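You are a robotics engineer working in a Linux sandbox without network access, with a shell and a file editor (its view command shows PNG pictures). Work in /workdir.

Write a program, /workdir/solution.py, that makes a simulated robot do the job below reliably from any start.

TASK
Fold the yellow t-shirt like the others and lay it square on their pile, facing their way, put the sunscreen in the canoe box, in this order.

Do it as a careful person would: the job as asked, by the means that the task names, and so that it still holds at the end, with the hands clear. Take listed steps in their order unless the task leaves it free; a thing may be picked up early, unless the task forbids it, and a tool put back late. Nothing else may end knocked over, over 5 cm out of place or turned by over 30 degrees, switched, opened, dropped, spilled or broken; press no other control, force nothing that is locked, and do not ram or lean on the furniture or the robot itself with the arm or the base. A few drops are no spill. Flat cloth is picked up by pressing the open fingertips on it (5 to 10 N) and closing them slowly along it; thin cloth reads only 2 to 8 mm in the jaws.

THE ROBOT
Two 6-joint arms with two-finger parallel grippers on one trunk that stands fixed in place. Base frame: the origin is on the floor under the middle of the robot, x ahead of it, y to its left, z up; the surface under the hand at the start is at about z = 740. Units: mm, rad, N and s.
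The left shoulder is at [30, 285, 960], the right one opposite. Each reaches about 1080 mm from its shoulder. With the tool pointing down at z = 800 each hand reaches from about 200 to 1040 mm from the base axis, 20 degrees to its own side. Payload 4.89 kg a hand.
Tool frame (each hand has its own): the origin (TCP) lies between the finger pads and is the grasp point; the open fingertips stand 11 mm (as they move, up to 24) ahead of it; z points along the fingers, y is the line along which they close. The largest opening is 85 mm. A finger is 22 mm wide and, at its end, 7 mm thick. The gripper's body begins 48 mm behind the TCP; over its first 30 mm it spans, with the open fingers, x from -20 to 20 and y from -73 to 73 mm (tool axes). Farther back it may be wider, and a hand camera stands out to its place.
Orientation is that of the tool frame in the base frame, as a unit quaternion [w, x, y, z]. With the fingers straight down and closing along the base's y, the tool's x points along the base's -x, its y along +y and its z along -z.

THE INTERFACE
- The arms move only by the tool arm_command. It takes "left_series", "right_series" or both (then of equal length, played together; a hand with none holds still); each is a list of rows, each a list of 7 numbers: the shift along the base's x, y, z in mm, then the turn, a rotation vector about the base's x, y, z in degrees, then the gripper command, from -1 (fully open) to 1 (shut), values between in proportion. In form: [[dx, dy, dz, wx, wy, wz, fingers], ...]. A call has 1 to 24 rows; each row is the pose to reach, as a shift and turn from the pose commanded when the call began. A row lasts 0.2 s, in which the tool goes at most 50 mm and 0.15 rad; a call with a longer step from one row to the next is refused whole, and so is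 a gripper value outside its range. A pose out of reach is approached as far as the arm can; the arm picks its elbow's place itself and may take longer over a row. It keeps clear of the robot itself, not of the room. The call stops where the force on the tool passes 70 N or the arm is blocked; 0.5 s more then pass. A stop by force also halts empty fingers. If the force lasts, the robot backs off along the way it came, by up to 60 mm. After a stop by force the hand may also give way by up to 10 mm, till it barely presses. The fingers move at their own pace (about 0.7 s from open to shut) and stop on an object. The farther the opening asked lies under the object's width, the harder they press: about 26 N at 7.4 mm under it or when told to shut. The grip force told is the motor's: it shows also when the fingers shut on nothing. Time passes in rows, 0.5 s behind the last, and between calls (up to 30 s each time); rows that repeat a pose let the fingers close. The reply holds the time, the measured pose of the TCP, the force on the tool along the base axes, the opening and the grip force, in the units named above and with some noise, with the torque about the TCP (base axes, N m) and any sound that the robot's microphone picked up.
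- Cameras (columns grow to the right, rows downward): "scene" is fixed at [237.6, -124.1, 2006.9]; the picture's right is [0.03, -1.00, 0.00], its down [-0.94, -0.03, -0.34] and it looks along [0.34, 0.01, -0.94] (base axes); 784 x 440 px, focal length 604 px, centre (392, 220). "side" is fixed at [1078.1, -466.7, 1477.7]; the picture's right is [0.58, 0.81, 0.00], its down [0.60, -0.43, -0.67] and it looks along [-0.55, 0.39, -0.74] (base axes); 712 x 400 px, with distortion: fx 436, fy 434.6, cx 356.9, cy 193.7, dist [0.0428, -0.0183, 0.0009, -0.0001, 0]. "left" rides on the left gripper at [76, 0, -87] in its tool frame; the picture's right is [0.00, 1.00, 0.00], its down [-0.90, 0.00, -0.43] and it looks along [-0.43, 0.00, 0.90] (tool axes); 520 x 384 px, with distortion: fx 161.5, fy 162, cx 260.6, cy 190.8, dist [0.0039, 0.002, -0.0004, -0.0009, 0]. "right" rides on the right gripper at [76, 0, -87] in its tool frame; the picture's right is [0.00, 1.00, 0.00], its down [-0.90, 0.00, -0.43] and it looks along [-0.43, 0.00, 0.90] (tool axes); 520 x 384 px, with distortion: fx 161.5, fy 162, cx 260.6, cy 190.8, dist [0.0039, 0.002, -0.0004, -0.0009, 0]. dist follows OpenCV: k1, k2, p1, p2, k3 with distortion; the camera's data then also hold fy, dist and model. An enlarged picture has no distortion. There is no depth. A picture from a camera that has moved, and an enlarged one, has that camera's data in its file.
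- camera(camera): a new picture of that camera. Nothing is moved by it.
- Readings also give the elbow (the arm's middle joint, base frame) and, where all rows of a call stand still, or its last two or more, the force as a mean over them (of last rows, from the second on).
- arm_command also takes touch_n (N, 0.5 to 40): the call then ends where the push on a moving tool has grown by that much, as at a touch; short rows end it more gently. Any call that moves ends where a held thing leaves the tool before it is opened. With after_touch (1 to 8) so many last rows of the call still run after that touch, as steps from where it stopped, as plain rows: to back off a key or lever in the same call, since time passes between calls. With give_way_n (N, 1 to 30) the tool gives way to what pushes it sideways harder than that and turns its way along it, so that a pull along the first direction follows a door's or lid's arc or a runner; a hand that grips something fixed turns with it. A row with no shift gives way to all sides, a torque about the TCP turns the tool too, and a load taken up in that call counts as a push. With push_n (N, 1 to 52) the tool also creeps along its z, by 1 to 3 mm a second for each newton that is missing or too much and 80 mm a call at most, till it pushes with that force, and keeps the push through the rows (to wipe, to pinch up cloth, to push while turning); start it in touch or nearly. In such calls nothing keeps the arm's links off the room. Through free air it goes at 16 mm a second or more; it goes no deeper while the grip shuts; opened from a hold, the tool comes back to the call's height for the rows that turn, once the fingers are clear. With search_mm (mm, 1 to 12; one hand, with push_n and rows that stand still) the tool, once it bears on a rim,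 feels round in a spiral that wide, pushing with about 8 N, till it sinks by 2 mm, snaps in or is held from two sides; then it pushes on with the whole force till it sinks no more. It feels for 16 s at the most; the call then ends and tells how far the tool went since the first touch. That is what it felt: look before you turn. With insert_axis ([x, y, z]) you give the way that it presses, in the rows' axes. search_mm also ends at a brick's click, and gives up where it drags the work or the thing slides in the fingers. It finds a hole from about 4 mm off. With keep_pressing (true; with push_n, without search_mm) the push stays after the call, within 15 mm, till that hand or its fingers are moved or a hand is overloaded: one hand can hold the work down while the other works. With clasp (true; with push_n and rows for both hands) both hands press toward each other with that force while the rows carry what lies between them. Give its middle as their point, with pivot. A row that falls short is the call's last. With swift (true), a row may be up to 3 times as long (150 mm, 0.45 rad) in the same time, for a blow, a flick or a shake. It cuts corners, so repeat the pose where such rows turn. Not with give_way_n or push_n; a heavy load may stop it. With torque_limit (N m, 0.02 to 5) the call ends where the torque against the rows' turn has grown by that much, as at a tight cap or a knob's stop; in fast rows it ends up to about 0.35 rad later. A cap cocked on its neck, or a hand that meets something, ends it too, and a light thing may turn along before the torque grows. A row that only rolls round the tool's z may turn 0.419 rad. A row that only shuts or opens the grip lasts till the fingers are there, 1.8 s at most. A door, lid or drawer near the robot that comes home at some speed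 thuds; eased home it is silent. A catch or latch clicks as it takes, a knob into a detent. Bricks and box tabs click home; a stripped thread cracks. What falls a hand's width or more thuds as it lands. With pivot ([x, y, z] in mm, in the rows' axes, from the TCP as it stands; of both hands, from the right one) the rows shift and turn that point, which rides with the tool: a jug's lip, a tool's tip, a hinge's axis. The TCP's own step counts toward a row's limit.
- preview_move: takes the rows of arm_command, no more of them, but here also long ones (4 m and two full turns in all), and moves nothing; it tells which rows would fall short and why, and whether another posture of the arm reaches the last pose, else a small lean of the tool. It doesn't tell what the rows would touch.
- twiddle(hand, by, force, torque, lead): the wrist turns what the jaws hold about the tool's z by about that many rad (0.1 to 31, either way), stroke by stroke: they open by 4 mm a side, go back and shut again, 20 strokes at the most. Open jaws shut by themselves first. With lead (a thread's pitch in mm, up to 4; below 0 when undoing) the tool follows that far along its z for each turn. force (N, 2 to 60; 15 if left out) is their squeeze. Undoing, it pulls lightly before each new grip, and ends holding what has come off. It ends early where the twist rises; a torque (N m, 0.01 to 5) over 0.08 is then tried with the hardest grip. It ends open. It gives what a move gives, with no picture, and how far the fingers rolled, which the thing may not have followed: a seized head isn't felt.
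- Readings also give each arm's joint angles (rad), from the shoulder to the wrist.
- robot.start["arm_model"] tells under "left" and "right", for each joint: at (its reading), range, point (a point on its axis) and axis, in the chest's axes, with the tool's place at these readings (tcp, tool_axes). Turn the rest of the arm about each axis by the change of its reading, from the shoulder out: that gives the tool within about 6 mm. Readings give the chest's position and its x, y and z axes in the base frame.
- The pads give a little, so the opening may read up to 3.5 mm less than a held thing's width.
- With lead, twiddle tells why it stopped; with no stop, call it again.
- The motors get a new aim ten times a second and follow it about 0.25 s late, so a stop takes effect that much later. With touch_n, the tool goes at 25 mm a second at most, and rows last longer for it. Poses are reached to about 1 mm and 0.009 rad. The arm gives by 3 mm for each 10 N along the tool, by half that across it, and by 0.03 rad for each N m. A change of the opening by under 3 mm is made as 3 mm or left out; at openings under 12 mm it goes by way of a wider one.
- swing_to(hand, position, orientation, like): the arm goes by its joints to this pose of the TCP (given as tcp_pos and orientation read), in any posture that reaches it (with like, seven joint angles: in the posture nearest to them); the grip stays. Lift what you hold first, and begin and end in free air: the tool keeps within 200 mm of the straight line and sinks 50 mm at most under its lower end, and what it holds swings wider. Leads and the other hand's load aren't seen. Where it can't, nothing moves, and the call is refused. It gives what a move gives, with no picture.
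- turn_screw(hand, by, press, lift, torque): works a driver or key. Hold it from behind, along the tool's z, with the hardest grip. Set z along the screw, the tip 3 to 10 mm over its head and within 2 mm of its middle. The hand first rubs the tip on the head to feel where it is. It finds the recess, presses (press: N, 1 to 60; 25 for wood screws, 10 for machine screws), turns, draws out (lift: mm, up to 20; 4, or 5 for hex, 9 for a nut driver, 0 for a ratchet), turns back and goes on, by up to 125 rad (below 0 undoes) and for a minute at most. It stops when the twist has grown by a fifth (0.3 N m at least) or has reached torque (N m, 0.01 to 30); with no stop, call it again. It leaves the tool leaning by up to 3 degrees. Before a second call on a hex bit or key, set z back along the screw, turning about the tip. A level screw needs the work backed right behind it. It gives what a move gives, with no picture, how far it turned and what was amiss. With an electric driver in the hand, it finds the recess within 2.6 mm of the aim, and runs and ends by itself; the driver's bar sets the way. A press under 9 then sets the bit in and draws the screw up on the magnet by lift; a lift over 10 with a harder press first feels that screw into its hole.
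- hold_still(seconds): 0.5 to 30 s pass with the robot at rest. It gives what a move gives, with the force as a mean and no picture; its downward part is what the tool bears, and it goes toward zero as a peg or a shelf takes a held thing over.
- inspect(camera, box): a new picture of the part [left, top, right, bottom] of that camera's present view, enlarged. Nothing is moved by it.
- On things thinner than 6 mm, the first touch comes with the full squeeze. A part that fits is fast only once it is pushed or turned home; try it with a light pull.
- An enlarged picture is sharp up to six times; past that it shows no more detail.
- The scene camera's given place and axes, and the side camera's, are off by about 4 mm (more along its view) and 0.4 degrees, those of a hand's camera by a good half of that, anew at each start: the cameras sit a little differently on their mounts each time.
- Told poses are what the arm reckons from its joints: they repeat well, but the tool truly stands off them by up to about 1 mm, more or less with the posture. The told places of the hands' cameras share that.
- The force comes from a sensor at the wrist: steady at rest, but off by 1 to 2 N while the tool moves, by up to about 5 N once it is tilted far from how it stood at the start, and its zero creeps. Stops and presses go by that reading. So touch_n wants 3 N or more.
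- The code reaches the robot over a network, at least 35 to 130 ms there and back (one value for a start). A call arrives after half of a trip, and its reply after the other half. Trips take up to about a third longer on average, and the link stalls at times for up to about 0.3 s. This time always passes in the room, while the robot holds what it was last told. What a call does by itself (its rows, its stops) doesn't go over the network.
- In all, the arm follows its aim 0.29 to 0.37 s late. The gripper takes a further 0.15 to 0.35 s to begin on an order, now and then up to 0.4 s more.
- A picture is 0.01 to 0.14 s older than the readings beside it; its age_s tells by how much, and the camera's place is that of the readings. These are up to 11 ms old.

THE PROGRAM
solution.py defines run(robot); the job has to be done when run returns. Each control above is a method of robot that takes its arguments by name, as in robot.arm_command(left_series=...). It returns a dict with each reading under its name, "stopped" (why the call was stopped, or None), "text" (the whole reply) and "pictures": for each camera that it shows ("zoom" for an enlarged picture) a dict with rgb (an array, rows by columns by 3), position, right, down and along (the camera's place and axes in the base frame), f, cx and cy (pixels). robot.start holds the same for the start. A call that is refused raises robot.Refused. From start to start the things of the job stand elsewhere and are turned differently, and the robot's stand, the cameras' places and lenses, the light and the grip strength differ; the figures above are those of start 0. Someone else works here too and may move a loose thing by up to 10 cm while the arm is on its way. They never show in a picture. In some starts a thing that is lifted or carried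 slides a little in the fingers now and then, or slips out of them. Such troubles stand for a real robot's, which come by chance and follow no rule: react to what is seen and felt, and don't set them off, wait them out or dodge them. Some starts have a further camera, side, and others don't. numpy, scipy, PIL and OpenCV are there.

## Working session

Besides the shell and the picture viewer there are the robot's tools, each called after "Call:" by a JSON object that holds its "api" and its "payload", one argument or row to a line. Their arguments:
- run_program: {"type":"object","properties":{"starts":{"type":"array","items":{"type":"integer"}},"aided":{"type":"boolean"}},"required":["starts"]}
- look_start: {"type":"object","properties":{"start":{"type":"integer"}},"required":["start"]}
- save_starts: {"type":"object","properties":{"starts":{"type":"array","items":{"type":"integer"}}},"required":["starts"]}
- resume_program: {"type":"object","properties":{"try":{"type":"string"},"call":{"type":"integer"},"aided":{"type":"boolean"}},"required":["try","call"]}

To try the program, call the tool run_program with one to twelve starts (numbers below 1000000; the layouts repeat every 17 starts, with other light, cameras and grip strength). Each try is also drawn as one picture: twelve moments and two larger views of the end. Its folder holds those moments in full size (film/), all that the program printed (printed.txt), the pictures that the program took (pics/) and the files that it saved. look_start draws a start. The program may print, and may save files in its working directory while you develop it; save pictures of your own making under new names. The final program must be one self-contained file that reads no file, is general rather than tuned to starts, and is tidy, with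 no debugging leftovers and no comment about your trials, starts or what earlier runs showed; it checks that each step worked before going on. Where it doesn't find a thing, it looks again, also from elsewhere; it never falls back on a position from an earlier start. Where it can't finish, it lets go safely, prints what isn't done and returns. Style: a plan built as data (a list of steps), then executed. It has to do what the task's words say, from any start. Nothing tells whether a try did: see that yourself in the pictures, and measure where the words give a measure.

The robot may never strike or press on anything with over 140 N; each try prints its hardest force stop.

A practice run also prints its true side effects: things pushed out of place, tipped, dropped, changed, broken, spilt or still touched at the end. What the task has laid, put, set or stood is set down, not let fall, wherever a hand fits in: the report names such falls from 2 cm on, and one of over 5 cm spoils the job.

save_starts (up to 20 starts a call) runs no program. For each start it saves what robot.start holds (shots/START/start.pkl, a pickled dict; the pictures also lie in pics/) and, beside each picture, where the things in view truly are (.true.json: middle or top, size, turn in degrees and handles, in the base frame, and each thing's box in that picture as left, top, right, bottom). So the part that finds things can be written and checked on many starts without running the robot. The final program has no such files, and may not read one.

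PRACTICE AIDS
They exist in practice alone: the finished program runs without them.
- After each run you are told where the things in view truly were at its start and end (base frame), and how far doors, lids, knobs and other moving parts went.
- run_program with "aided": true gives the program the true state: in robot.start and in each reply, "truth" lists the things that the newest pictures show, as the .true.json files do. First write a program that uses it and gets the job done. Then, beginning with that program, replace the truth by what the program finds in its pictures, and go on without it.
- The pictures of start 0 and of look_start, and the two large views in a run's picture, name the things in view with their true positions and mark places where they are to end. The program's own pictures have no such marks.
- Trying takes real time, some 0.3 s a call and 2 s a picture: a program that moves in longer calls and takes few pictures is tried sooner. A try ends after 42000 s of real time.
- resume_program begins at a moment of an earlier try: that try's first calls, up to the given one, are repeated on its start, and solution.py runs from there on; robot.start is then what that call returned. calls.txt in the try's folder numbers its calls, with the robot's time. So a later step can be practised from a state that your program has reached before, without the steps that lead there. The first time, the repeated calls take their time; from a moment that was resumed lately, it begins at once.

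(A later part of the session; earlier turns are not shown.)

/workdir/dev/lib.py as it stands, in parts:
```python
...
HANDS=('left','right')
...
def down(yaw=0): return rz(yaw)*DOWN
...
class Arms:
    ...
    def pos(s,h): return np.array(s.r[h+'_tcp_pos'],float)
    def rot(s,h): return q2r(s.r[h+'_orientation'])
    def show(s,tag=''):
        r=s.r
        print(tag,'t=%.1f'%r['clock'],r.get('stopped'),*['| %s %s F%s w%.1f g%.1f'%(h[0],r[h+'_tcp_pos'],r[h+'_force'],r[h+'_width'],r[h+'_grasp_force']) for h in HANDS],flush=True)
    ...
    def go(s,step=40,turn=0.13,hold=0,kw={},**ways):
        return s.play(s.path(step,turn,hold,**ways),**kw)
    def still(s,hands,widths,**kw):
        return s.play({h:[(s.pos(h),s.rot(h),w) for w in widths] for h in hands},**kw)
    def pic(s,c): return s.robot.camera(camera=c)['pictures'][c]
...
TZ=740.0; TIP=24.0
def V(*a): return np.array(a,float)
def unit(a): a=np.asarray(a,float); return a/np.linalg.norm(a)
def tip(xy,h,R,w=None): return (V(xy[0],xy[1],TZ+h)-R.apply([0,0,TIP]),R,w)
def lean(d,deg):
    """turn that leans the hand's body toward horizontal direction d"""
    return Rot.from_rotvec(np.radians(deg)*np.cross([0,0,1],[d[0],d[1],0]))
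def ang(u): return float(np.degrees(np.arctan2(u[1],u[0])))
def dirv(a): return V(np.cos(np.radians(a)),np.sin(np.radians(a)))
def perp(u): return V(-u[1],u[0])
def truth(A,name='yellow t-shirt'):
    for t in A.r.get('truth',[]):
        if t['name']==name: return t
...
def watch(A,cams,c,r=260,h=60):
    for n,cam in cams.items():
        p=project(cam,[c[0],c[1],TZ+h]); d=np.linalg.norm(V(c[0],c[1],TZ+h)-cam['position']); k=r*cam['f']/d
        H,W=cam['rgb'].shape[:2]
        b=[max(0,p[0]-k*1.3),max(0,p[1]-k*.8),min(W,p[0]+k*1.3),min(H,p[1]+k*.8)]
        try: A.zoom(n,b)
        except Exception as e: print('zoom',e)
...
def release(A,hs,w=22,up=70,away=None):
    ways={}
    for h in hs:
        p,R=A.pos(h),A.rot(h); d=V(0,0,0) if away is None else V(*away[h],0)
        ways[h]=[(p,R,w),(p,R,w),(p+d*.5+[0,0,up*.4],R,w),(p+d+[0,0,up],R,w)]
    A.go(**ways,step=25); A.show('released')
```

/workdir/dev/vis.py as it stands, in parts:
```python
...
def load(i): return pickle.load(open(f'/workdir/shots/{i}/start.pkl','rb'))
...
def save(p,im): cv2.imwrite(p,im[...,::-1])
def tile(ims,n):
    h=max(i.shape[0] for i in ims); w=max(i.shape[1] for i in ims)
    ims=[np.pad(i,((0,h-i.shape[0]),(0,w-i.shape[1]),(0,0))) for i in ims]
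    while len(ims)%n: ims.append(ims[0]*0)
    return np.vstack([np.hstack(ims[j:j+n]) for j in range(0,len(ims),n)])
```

Call:
{"api": "run_program", "payload": {
  "starts": [0]
}}

```text
start 0: the program ran to its end; ended at 8 s after 21 calls; force stops 0; side effects: none; picture: runs/004_start0/film.png
truly, at the start (base frame, mm): yellow t-shirt middle [712.0, 75.0, 742.0], its own corners (two of the hem, then the upper outer ends) [[932.0, -106.0, 742.0], [954.0, 226.0, 742.0], [614.0, 335.0, 743.0], [581.0, -169.0, 743.0]], the middle of its top edge [509.0, 89.0, 742.0], 100% lying open; sunscreen middle [809.0, -384.0, 789.0], turned 96.0 degrees; camp box top [642.0, -328.0, 744.0], turned 67.0 degrees; canoe box middle [642.0, -328.0, 767.0], turned 67.0 degrees; folded yellow t-shirt middle [720.0, 508.0, 771.0], turned 103.0 degrees; folded yellow t-shirt middle [721.0, 499.0, 750.0], turned 100.0 degrees
truly, at the end (base frame, mm): yellow t-shirt middle [712.0, 75.0, 742.0], its own corners (two of the hem, then the upper outer ends) [[932.0, -106.0, 742.0], [954.0, 226.0, 742.0], [614.0, 335.0, 743.0], [581.0, -169.0, 743.0]], the middle of its top edge [509.0, 89.0, 742.0], 100% lying open; sunscreen middle [809.0, -384.0, 789.0], turned 96.0 degrees; camp box top [642.0, -328.0, 744.0], turned 67.0 degrees; canoe box middle [642.0, -328.0, 767.0], turned 67.0 degrees; folded yellow t-shirt middle [720.0, 508.0, 771.0], turned 103.0 degrees; folded yellow t-shirt middle [721.0, 499.0, 750.0], turned 100.0 degrees
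Lfar xn290 y130 -> every row is in reach
Lfar xn290 y190 -> right hand would fall short: row 1 (row 1: the arm would meet the other arm; short by 24.0 mm and 0.0 rad; another posture of the arm reaches the last pose)
Lfar xn290 y250 -> right hand would fall short: row 1 (row 1: the arm would meet the other arm; short by 79.0 mm and 0.0 rad; another posture of the arm reaches the last pose)
Lfar xn360 y130 -> every row is in reach
Lfar xn360 y190 -> left hand would fall short: row 1, 2 (row 1: the arm would meet the other arm; short by 8.0 mm and 0.0 rad; another posture of the arm reaches the last pose) | right hand would fall short: row 1, 2 (row 1: the arm would meet the other arm; short by 31.0 mm and 0.0 rad; another posture of the arm reaches the last pose)
Lfar xn360 y250 -> left hand would fall short: row 1 (row 1: the arm would meet the other arm; short by 34.0 mm and 0.0 rad; another posture of the arm reaches the last pose) | right hand would fall short: row 1 (row 1: the arm would meet the other arm; short by 78.0 mm and 0.0 rad; another posture of the arm reaches the last pose)
['stopped', 'text', 'left hand would fall short', 'right hand would fall short', 'pictures']
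half yaw-90,90 d120 lean0 -> every row is in reach
half yaw-90,90 d120 lean15 -> every row is in reach
half yaw-90,90 d150 lean0 -> every row is in reach
half yaw-90,90 d150 lean15 -> every row is in reach
half yaw90,-90 d120 lean0 -> every row is in reach
half yaw90,-90 d120 lean15 -> every row is in reach
half yaw90,-90 d150 lean0 -> every row is in reach
half yaw90,-90 d150 lean15 -> every row is in reach
half yaw-90,-90 d120 lean0 -> every row is in reach
half yaw-90,-90 d120 lean15 -> every row is in reach
half yaw-90,-90 d150 lean0 -> every row is in reach
half yaw-90,-90 d150 lean15 -> every row is in reach
```

```bash
cd /workdir; cut -c1-330 runs/004_start0/printed.txt | head -12
```

```text
Lfar xn290 y130 -> every row is in reach
Lfar xn290 y190 -> right hand would fall short: row 1 (row 1: the arm would meet the other arm; short by 24.0 mm and 0.0 rad; another posture of the arm reaches the last pose)
Lfar xn290 y250 -> right hand would fall short: row 1 (row 1: the arm would meet the other arm; short by 79.0 mm and 0.0 rad; another posture of the arm reaches the last pose)
Lfar xn360 y130 -> every row is in reach
Lfar xn360 y190 -> left hand would fall short: row 1, 2 (row 1: the arm would meet the other arm; short by 8.0 mm and 0.0 rad; another posture of the arm reaches the last pose) | right hand would fall short: row 1, 2 (row 1: the arm would meet the other arm; short by 31.0 mm and 0.0 rad; another posture of the arm reaches the la
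Lfar xn360 y250 -> left hand would fall short: row 1 (row 1: the arm would meet the other arm; short by 34.0 mm and 0.0 rad; another posture of the arm reaches the last pose) | right hand would fall short: row 1 (row 1: the arm would meet the other arm; short by 78.0 mm and 0.0 rad; another posture of the arm reaches the last po
['stopped', 'text', 'left hand would fall short', 'right hand would fall short', 'pictures']
half yaw-90,90 d120 lean0 -> every row is in reach
half yaw-90,90 d120 lean15 -> every row is in reach
half yaw-90,90 d150 lean0 -> every row is in reach
half yaw-90,90 d150 lean15 -> every row is in reach
half yaw90,-90 d120 lean0 -> every row is in reach
```

Call:
{"api": "save_starts", "payload": {
  "starts": [17,34,51,68,20,37,54,71]
}}

```text
shots/17: start.pkl, pics/000_scene.true.json, pics/000_right.true.json, pics/000_left.true.json, pics/000_side.true.json
shots/34: start.pkl, pics/000_scene.true.json, pics/000_right.true.json, pics/000_left.true.json, pics/000_side.true.json
shots/51: start.pkl, pics/000_scene.true.json, pics/000_right.true.json, pics/000_left.true.json, pics/000_side.true.json
shots/68: start.pkl, pics/000_scene.true.json, pics/000_right.true.json, pics/000_left.true.json, pics/000_side.true.json
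shots/20: start.pkl, pics/000_scene.true.json, pics/000_right.true.json, pics/000_left.true.json, pics/000_side.true.json
shots/37: start.pkl, pics/000_scene.true.json, pics/000_right.true.json, pics/000_left.true.json, pics/000_side.true.json
shots/54: start.pkl, pics/000_scene.true.json, pics/000_right.true.json, pics/000_left.true.json, pics/000_side.true.json
shots/71: start.pkl, pics/000_scene.true.json, pics/000_right.true.json, pics/000_left.true.json, pics/000_side.true.json
```

```bash
cd /workdir/dev; python3 -c "
from vis import *
ims=[]
for i in (17,34,51,68,20,37,54,71):
    s=load(i); P=s['pictures']
    print(i,list(P),P['scene']['position'],P['side']['position'] if 'side' in P else None,s['left_tcp_pos'])
    for t in json.load(open(f'/workdir/shots/{i}/pics/000_scene.true.json'))['things']: print('    ',t['name'],t.get('centre'),t.get('yaw'),end='')
    print()
    ims.append(cv2.resize(P['scene']['rgb'],(392,220))); ims.append(cv2.resize(P['side']['rgb'],(392,220)) if 'side' in P else ims[-1]*0)
save('/tmp/a.png',tile(ims,4))
"
```

```text
17 ['scene', 'right', 'left', 'side'] [ 397.5 -190.9 1680.1] [1083.8 -289.6 1540.4] [544.6, 132.5, 1015.8]
     yellow t-shirt [712.0, 75.0, 742.0] None     sunscreen [809.0, -384.0, 789.0] 96.0     camp box None 67.0     canoe box [642.0, -328.0, 767.0] 67.0
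34 ['scene', 'right', 'left', 'side'] [ 727.8 -445.7 1641.6] [ 929.8  392.4 1404.3] [535.9, 163.8, 1040.7]
     yellow t-shirt [712.0, 75.0, 742.0] None     sunscreen [809.0, -384.0, 789.0] 96.0     camp box None 67.0     canoe box [642.0, -328.0, 767.0] 67.0
51 ['scene', 'right', 'left', 'side'] [ 606.7  158.8 1662.6] [1255.  -330.7 1352.5] [555.1, 77.9, 1070.9]
     yellow t-shirt [712.0, 75.0, 742.0] None     sunscreen [809.0, -384.0, 789.0] 96.0     camp box None 67.0     canoe box [642.0, -328.0, 767.0] 67.0
68 ['scene', 'right', 'left', 'side'] [ 597.2  -83.1 1718.4] [ 933.3 -690.4 1414.5] [657.9, 188.4, 1029.3]
     yellow t-shirt [712.0, 75.0, 742.0] None     sunscreen [809.0, -384.0, 789.0] 96.0     camp box None 67.0     canoe box [642.0, -328.0, 767.0] 67.0     folded yellow t-shirt [720.0, 508.0, 771.0] 103.0     folded yellow t-shirt [721.0, 499.0, 750.0] 100.0
20 ['scene', 'right', 'left', 'side'] [ 468.2   76.4 1711.9] [ 860.6 -660.2 1412.4] [632.3, 202.3, 984.7]
     yellow t-shirt [680.0, 74.0, 742.0] None     sunscreen [845.0, -298.0, 789.0] -3.0     camp box None 168.0     canoe box [583.0, -265.0, 767.0] 168.0     folded yellow t-shirt [666.0, 519.0, 771.0] 98.0     folded yellow t-shirt [666.0, 511.0, 750.0] 95.0
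37 ['scene', 'right', 'left', 'side'] [ 551.  -209.4 1697.3] [1440.8   93.2 1654.1] [548.0, 118.5, 1066.0]
     yellow t-shirt [680.0, 74.0, 742.0] None     sunscreen [845.0, -298.0, 789.0] -3.0     camp box None 168.0     canoe box [583.0, -265.0, 767.0] 168.0
54 ['scene', 'right', 'left', 'side'] [ 826.6 -149.3 1669.5] [ 911.7 -703.2 1339. ] [580.3, 166.1, 1008.1]
     yellow t-shirt [680.0, 74.0, 742.0] None     sunscreen [845.0, -298.0, 789.0] -3.0     camp box None 168.0     canoe box [583.0, -265.0, 767.0] 168.0     folded yellow t-shirt [666.0, 519.0, 771.0] 98.0     folded yellow t-shirt [666.0, 511.0, 750.0] 95.0
71 ['scene', 'right', 'left', 'side'] [ 816.4  -38.9 1673.4] [ 802.1 -715.  1384.2] [533.4, 172.0, 1068.7]
     yellow t-shirt [680.0, 74.0, 742.0] None     sunscreen [845.0, -298.0, 789.0] -3.0     camp box None 168.0     canoe box [583.0, -265.0, 767.0] 168.0
```

View /tmp/a.png

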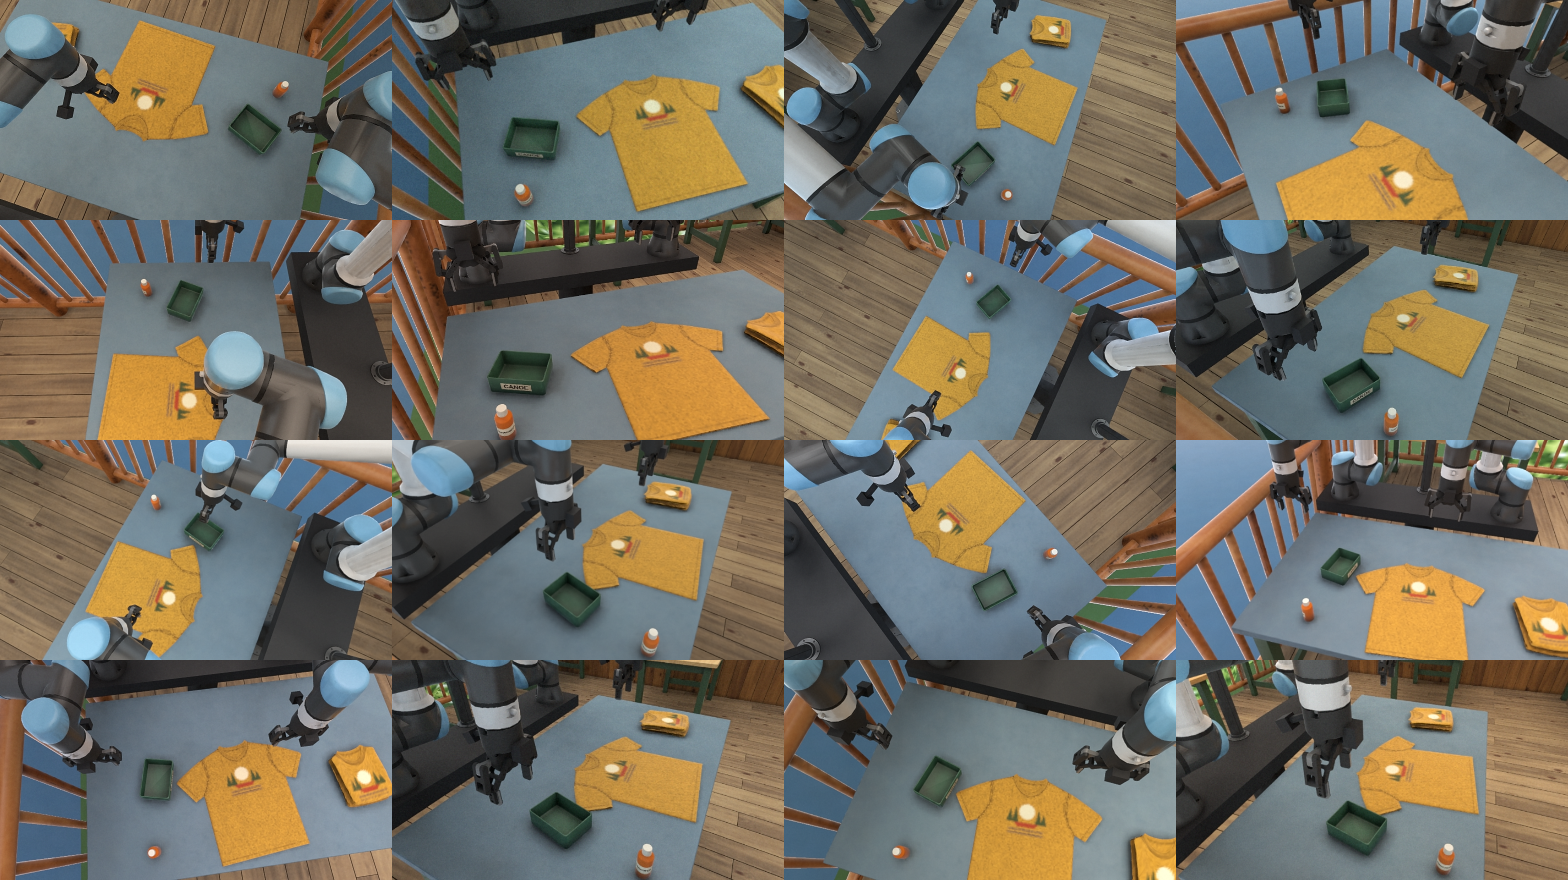

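```bash
cd /workdir; cat >> dev/lib.py <<'EOF'
BASE={'left':V(60,420,960),'right':V(60,-420,960)}
def stretch(h,p,R):
    z=R.apply([0,0,1]); q=p-242*z-BASE[h]; r=np.hypot(q[0],q[1]); sg=1 if h=='left' else -1
    th=np.arctan2(q[1],q[0])+sg*np.arcsin(min(1,134/r))
    e=V(np.cos(th),np.sin(th),0); n=V(-e[1],e[0],0); a=unit(np.cross(z,n))
    a=a if a@e>0 or abs(a@e)<.05 else -a
    w=q-100*a
    return float(np.hypot(w@e,w[2]))
def reach(h,xy,hh,R,w=None,lim=795):
    d=unit(BASE[h][:2]-V(*xy))
    for deg in range(0,60,2):
        t=tip(xy,hh,lean(d,deg)*R,w)
        if stretch(h,t[0],t[1])<lim: break
    return t
def aim(cam_pos,target,up_hint):
    """tool pose that puts the hand camera at cam_pos looking at target"""
    a=unit(V(*target)-V(*cam_pos)); d=unit(V(*up_hint)-a*(a@V(*up_hint))); r=np.cross(d,a)
    C=np.array([[0,1,0],[-.9027,0,-.4302],[-.4302,0,.9027]]).T
    R=Rot.from_matrix(np.stack([r,d,a],1)@C.T)
    return V(*cam_pos)-R.apply([76,0,-87]),R
def handwatch(A,h,c,r=200,hh=50):
    R=A.rot(h); cam=dict(position=A.pos(h)+R.apply([76,0,-87]),right=R.apply([0,1,0]),down=R.apply([-.9027,0,-.4302]),along=R.apply([-.4302,0,.9027]),f=161.5,cx=260.,cy=191.,rgb=np.zeros((384,520,3)))
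    watch(A,{h:cam},c,r,hh)
EOF
cat > dev/e3.py <<'EOF'
IDS={237:0,397:17,727:34,606:51,597:68,468:20,551:37,826:54,816:71}
def pinch(A,pts,w=30,h0=45,force=7,top=4,approach=()):
    A.go(**{h:[tip(p,h0,R,w),tip(p,top,R,w)] for h,(p,R) in pts.items()},step=45,hold=1)
    hs=list(pts)
    A.still(hs,[w]*2,push_n=force)
    A.still(hs,list(np.linspace(w,0,max(5,int(w/8))))[1:]+[0,0],push_n=force); A.show('pinched')
def underfold(A,cams,a,b,out,H,S,drag,w):
    u=unit(b-a); R=down(ang(u))
    pinch(A,{'right':(a,R),'left':(b,R)},w=w)
    base={'right':a-u*3,'left':b+u*3}
    A.go(step=25,**{h:[tip(p-out*10,30,R),tip(p-out*S,H,R),tip(p-out*S,H,R),tip(p-out*(S-45),H-15,R)] for h,p in base.items()})
    A.go(step=22,**{h:[tip(p+out*(drag-75),70,R),tip(p+out*(drag-20),26,R),tip(p+out*drag,18,R)] for h,p in base.items()}); A.show('down')
    release(A,HANDS,up=50,away={h:out*15 for h in HANDS})
def shirt(A):
    A.pic('scene'); t=truth(A)
    if t is None: A.pic('side'); t=truth(A)
    print(t); return t
def frame(t):
    n=V(*t['neck'][:2]); hem=(V(*t['own_corners'][0][:2])+V(*t['own_corners'][1][:2]))/2
    u=unit(hem-n); return n,u,perp(u)
def sides(A,cams,w=32):
    n,u,v=frame([t for t in A.robot.start['truth'] if t['name']=='yellow t-shirt'][0]); R=down(ang(u))
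    pinch(A,{'left':(n+u*28+v*100,R),'right':(n+u*28-v*100,R)},w=w)
    n=V(320,75); u=V(1,0); v=perp(u); R=down(0)
    g={'left':n+u*28+v*100,'right':n+u*28-v*100}
    A.go(step=30,**{h:[(A.pos(h)+[-10,0,10],),tip(g[h],12,R),tip(g[h],5,R)] for h in HANDS}); A.show('dragged')
    release(A,HANDS,w=w,up=50)
    n,u,v=frame(shirt(A)); R=down(ang(u))
    A.go(left=[tip(n+u*250+v*92,80,R),tip(n+u*420-v*92,50,R)],step=48)
    underfold(A,cams,n+u*24-v*92,n+u*420-v*92,-v,180,150,15,w)
    t=shirt(A); n=V(*t['neck'][:2])
    underfold(A,cams,n+u*24+v*90,n+u*420+v*90,v,165,140,5,w)
    t=shirt(A); c=np.array(t['corners'])[:,:2]; s=(c-n)@u; far=c[s>200].mean(0); near=c[s<200].mean(0)
    u=unit(far-near); v=perp(u); n=V(*t['neck'][:2]); n=n+v*((near-n)@v)
    watch(A,cams,n+u*200)
    return n,u,v
def half(A,cams,n,u,v,F,U):
    Rs={'left':down(ang(u)-90),'right':down(ang(u)+90)}; sg={'left':1,'right':-1}
    A.go(left=[tip(n+u*330+v*150,70,Rs['left'])],right=[tip(n+u*100-v*120,70,Rs['right'])],step=48,turn=.145)
    c=n+u*220
    pinch(A,{h:(c+v*sg[h]*68,Rs[h]) for h in HANDS},w=40,top=8)
    A.go(step=25,**{h:[tip(c+v*sg[h]*70-u*5,30,Rs[h]),tip(c+v*sg[h]*70-u*120,245,Rs[h])] for h in HANDS}); A.show('up')
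    watch(A,cams,c-u*120,h=120)
    W=perp(U); Rt={'left':down(ang(U)-90),'right':down(ang(U)+90)}
    A.go(step=35,hold=2,**{h:[reach(h,F+W*sg[h]*70-U*225,245,Rt[h])] for h in HANDS}); A.show('over')
    watch(A,cams,F-U*200,h=120)
    A.go(step=22,**{h:[reach(h,F+W*sg[h]*70-U*d,z,Rt[h]) for d,z in ((190,205),(110,115),(35,35),(15,24))] for h in HANDS}); A.show('laid')
    release(A,HANDS,up=50,w=28,away={h:U*15 for h in HANDS})
def run(robot):
    t0=time.time(); print('T0',t0)
    A=Arms(robot); P=robot.start['pictures']; cams={'side':P['side']}
    sid=IDS[int(P['scene']['position'][0])]; var={0:'c',17:'b',34:'a',51:'d',68:'e',20:'f'}[sid]; print('VAR',var)
    C,U=(V(720,508),dirv(13)) if sid%17==0 else (V(666,519),dirv(8)); W=perp(U)
    n,u,v=sides(A,cams); print(time.time()-t0)
    E=C+U*114; N=C-U*114
    eye=(*(N-W*400-U*20),TZ+260); rp,rR=aim(eye,(*(N+U*0),TZ+40),(*W,-1))
    look=lambda c=N,r=230: handwatch(A,'right',c,r,70)
    Rl=down(ang(U)-90)
    if var=='a':
        R=down(ang(u)-90)
        A.go(left=[tip(n+u*300,70,R)],right=[tip(n-v*250,150,down(0))],step=48)
        pinch(A,{'left':(n+u*220,R)},w=50,top=6)
        A.go(step=25,left=[tip(n+u*150,255,R)]); watch(A,cams,n+u*150,h=120)
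        A.go(step=35,hold=2,left=[tip(N-U*5,295,Rl)]); A.go(right=[(rp,rR)],step=48); look()
        A.go(step=22,left=[tip(N+U*25,245,Rl),tip(N+U*110,150,Rl)]); look()
        A.go(step=22,left=[tip(E-U*30,75,Rl),tip(E-U*10,65,Rl)]); look()
    else:
        F=N-U*(70 if var!='f' else 25)
        half(A,cams,n,u,v,F,U); print(time.time()-t0)
        A.go(right=[(rp,rR)],left=[tip(F+U*20,100,Rl)],step=48,turn=.145); look(F-U*80)
        t=shirt(A); c=np.array(t['corners'])[:,:2]; s=(c-c.mean(0))@U; F=c[s>0].mean(0); print('F',F)
        if var=='f':
            for k,(sg,d) in enumerate(((1,75),(-1,75))):
                g=F+W*sg*65-U*18
                pinch(A,{'left':(g,Rl)},w=40,top=16,h0=70)
                A.go(step=20,left=[tip(g+U*5,75,Rl),tip(g+U*d,85,Rl),tip(g+U*(d+8),66,Rl)]); look()
                release(A,['left'],up=40,w=28); look()
            F=F+U*80; g=F-U*18
            pinch(A,{'left':(g,Rl)},w=40,top=56,h0=100)
            A.go(step=20,left=[tip(g+U*15,72,Rl),tip(E-U*12,72,Rl),tip(E-U*10,64,Rl)]); look()
        else:
            if var in 'bc':
                R=Rl; pinch(A,{'left':(F-U*14,lean(U,10)*R)},w=45,top=12,h0=60); off=14
            else:
                R=down(ang(U)); A.go(left=[tip(F-U*22,70,R,85)],turn=.145); pinch(A,{'left':(F-U*22,R)},w=84,top=14,h0=60); off=22
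            look(F-U*80)
            if var in 'bd':
                A.go(step=25,left=[tip(F-U*40,130,R)]); look()
                A.go(step=25,hold=2,left=[tip(F-U*60,285,R),tip(N-U*5,290,R)]); look()
                A.go(step=22,left=[tip(N+U*25,240,R),tip(N+U*110,150,R)]); look()
                A.go(step=22,left=[tip(E-U*35,75,R),tip(E-U*off,62,R)]); look()
            else:
                A.go(step=20,left=[tip(F-U*off,50,R),tip(N-U*20,115,R)]); look()
                A.go(step=20,left=[tip(N+U*50,110,R)]); look()
                A.go(step=20,left=[tip(N+U*130,85,R)]); look()
                A.go(step=20,left=[tip(E-U*35,72,R),tip(E-U*off,62,R)]); look()
    A.show('on pile')
    if var in 'de':
        A.still(['left'],[0]*2,push_n=3); A.still(['left'],list(np.linspace(10,80,7)),push_n=3); A.show('spread'); look()
        A.go(left=[(A.pos('left')+[0,0,60],)])
    else: release(A,['left'],up=60,w=30)
    A.go(left=[tip(C+U*70,250,down(ang(U)),85)],step=48,turn=.145); look(C,180); handwatch(A,'left',C,180,50)
    shirt(A); print(time.time()-t0)
EOF
cat dev/lib.py dev/e3.py > solution.py; python3 -c "
exec(open('solution.py').read())
print(stretch('right',V(745,102,807),lean((0,1),20)*down(0)), stretch('left',V(627.6,158.5,1001.9),down(0)), np.linalg.norm(V(557,304,284)-V(60,420,0)))
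print(reach('right',(566,398),30,down(100))[1].apply([0,0,1]))
N=V(609,482);U=dirv(13);W=perp(U)
p,R=aim((*(N-W*400-U*20),TZ+260),(*(N+U*0),TZ+40),(*W,-1)); print(p,R.as_matrix().round(2), stretch('right',p,R))
p,R=aim((*(N-W*400-U*20),TZ+260),(*(N+U*0),TZ+40),(0,0,1)); print(p,R.as_matrix().round(2), stretch('right',p,R))
p,R=aim((*(N-W*400-U*20),TZ+260),(*(N+U*0),TZ+40),(0,0,-1)); print(p,R.as_matrix().round(2), stretch('right',p,R))
"
```

```text
811.2453825503972 584.0495988910824 584.0556480336442
[ 0.12726743  0.20574063 -0.97029573]
[661.11072542 168.37586302 919.33378892] [[ 0.1   0.99 -0.12]
 [ 0.07  0.12  0.99]
 [ 0.99 -0.11 -0.06]] 689.0324985291936
[659.69089089 198.50052847 973.77310175] [[ 0.14 -0.98 -0.1 ]
 [-0.8  -0.18  0.57]
 [-0.58 -0.   -0.81]] 703.9513169068473
[664.97522183 168.94679598 919.11864625] [[-0.01  0.98 -0.18]
 [ 0.06  0.18  0.98]
 [ 1.   -0.   -0.06]] 695.6632715961223
```

```bash
cd /workdir; sed -i 's/(\*(N+U\*0),TZ+40),(\*W,-1))/(*(N+U*0),TZ+40),(0,0,1))/' dev/e3.py; grep -n "aim(" dev/e3.py; cat dev/lib.py dev/e3.py > solution.py
```

```text
56:    eye=(*(N-W*400-U*20),TZ+260); rp,rR=aim(eye,(*(N+U*0),TZ+40),(0,0,1))
```

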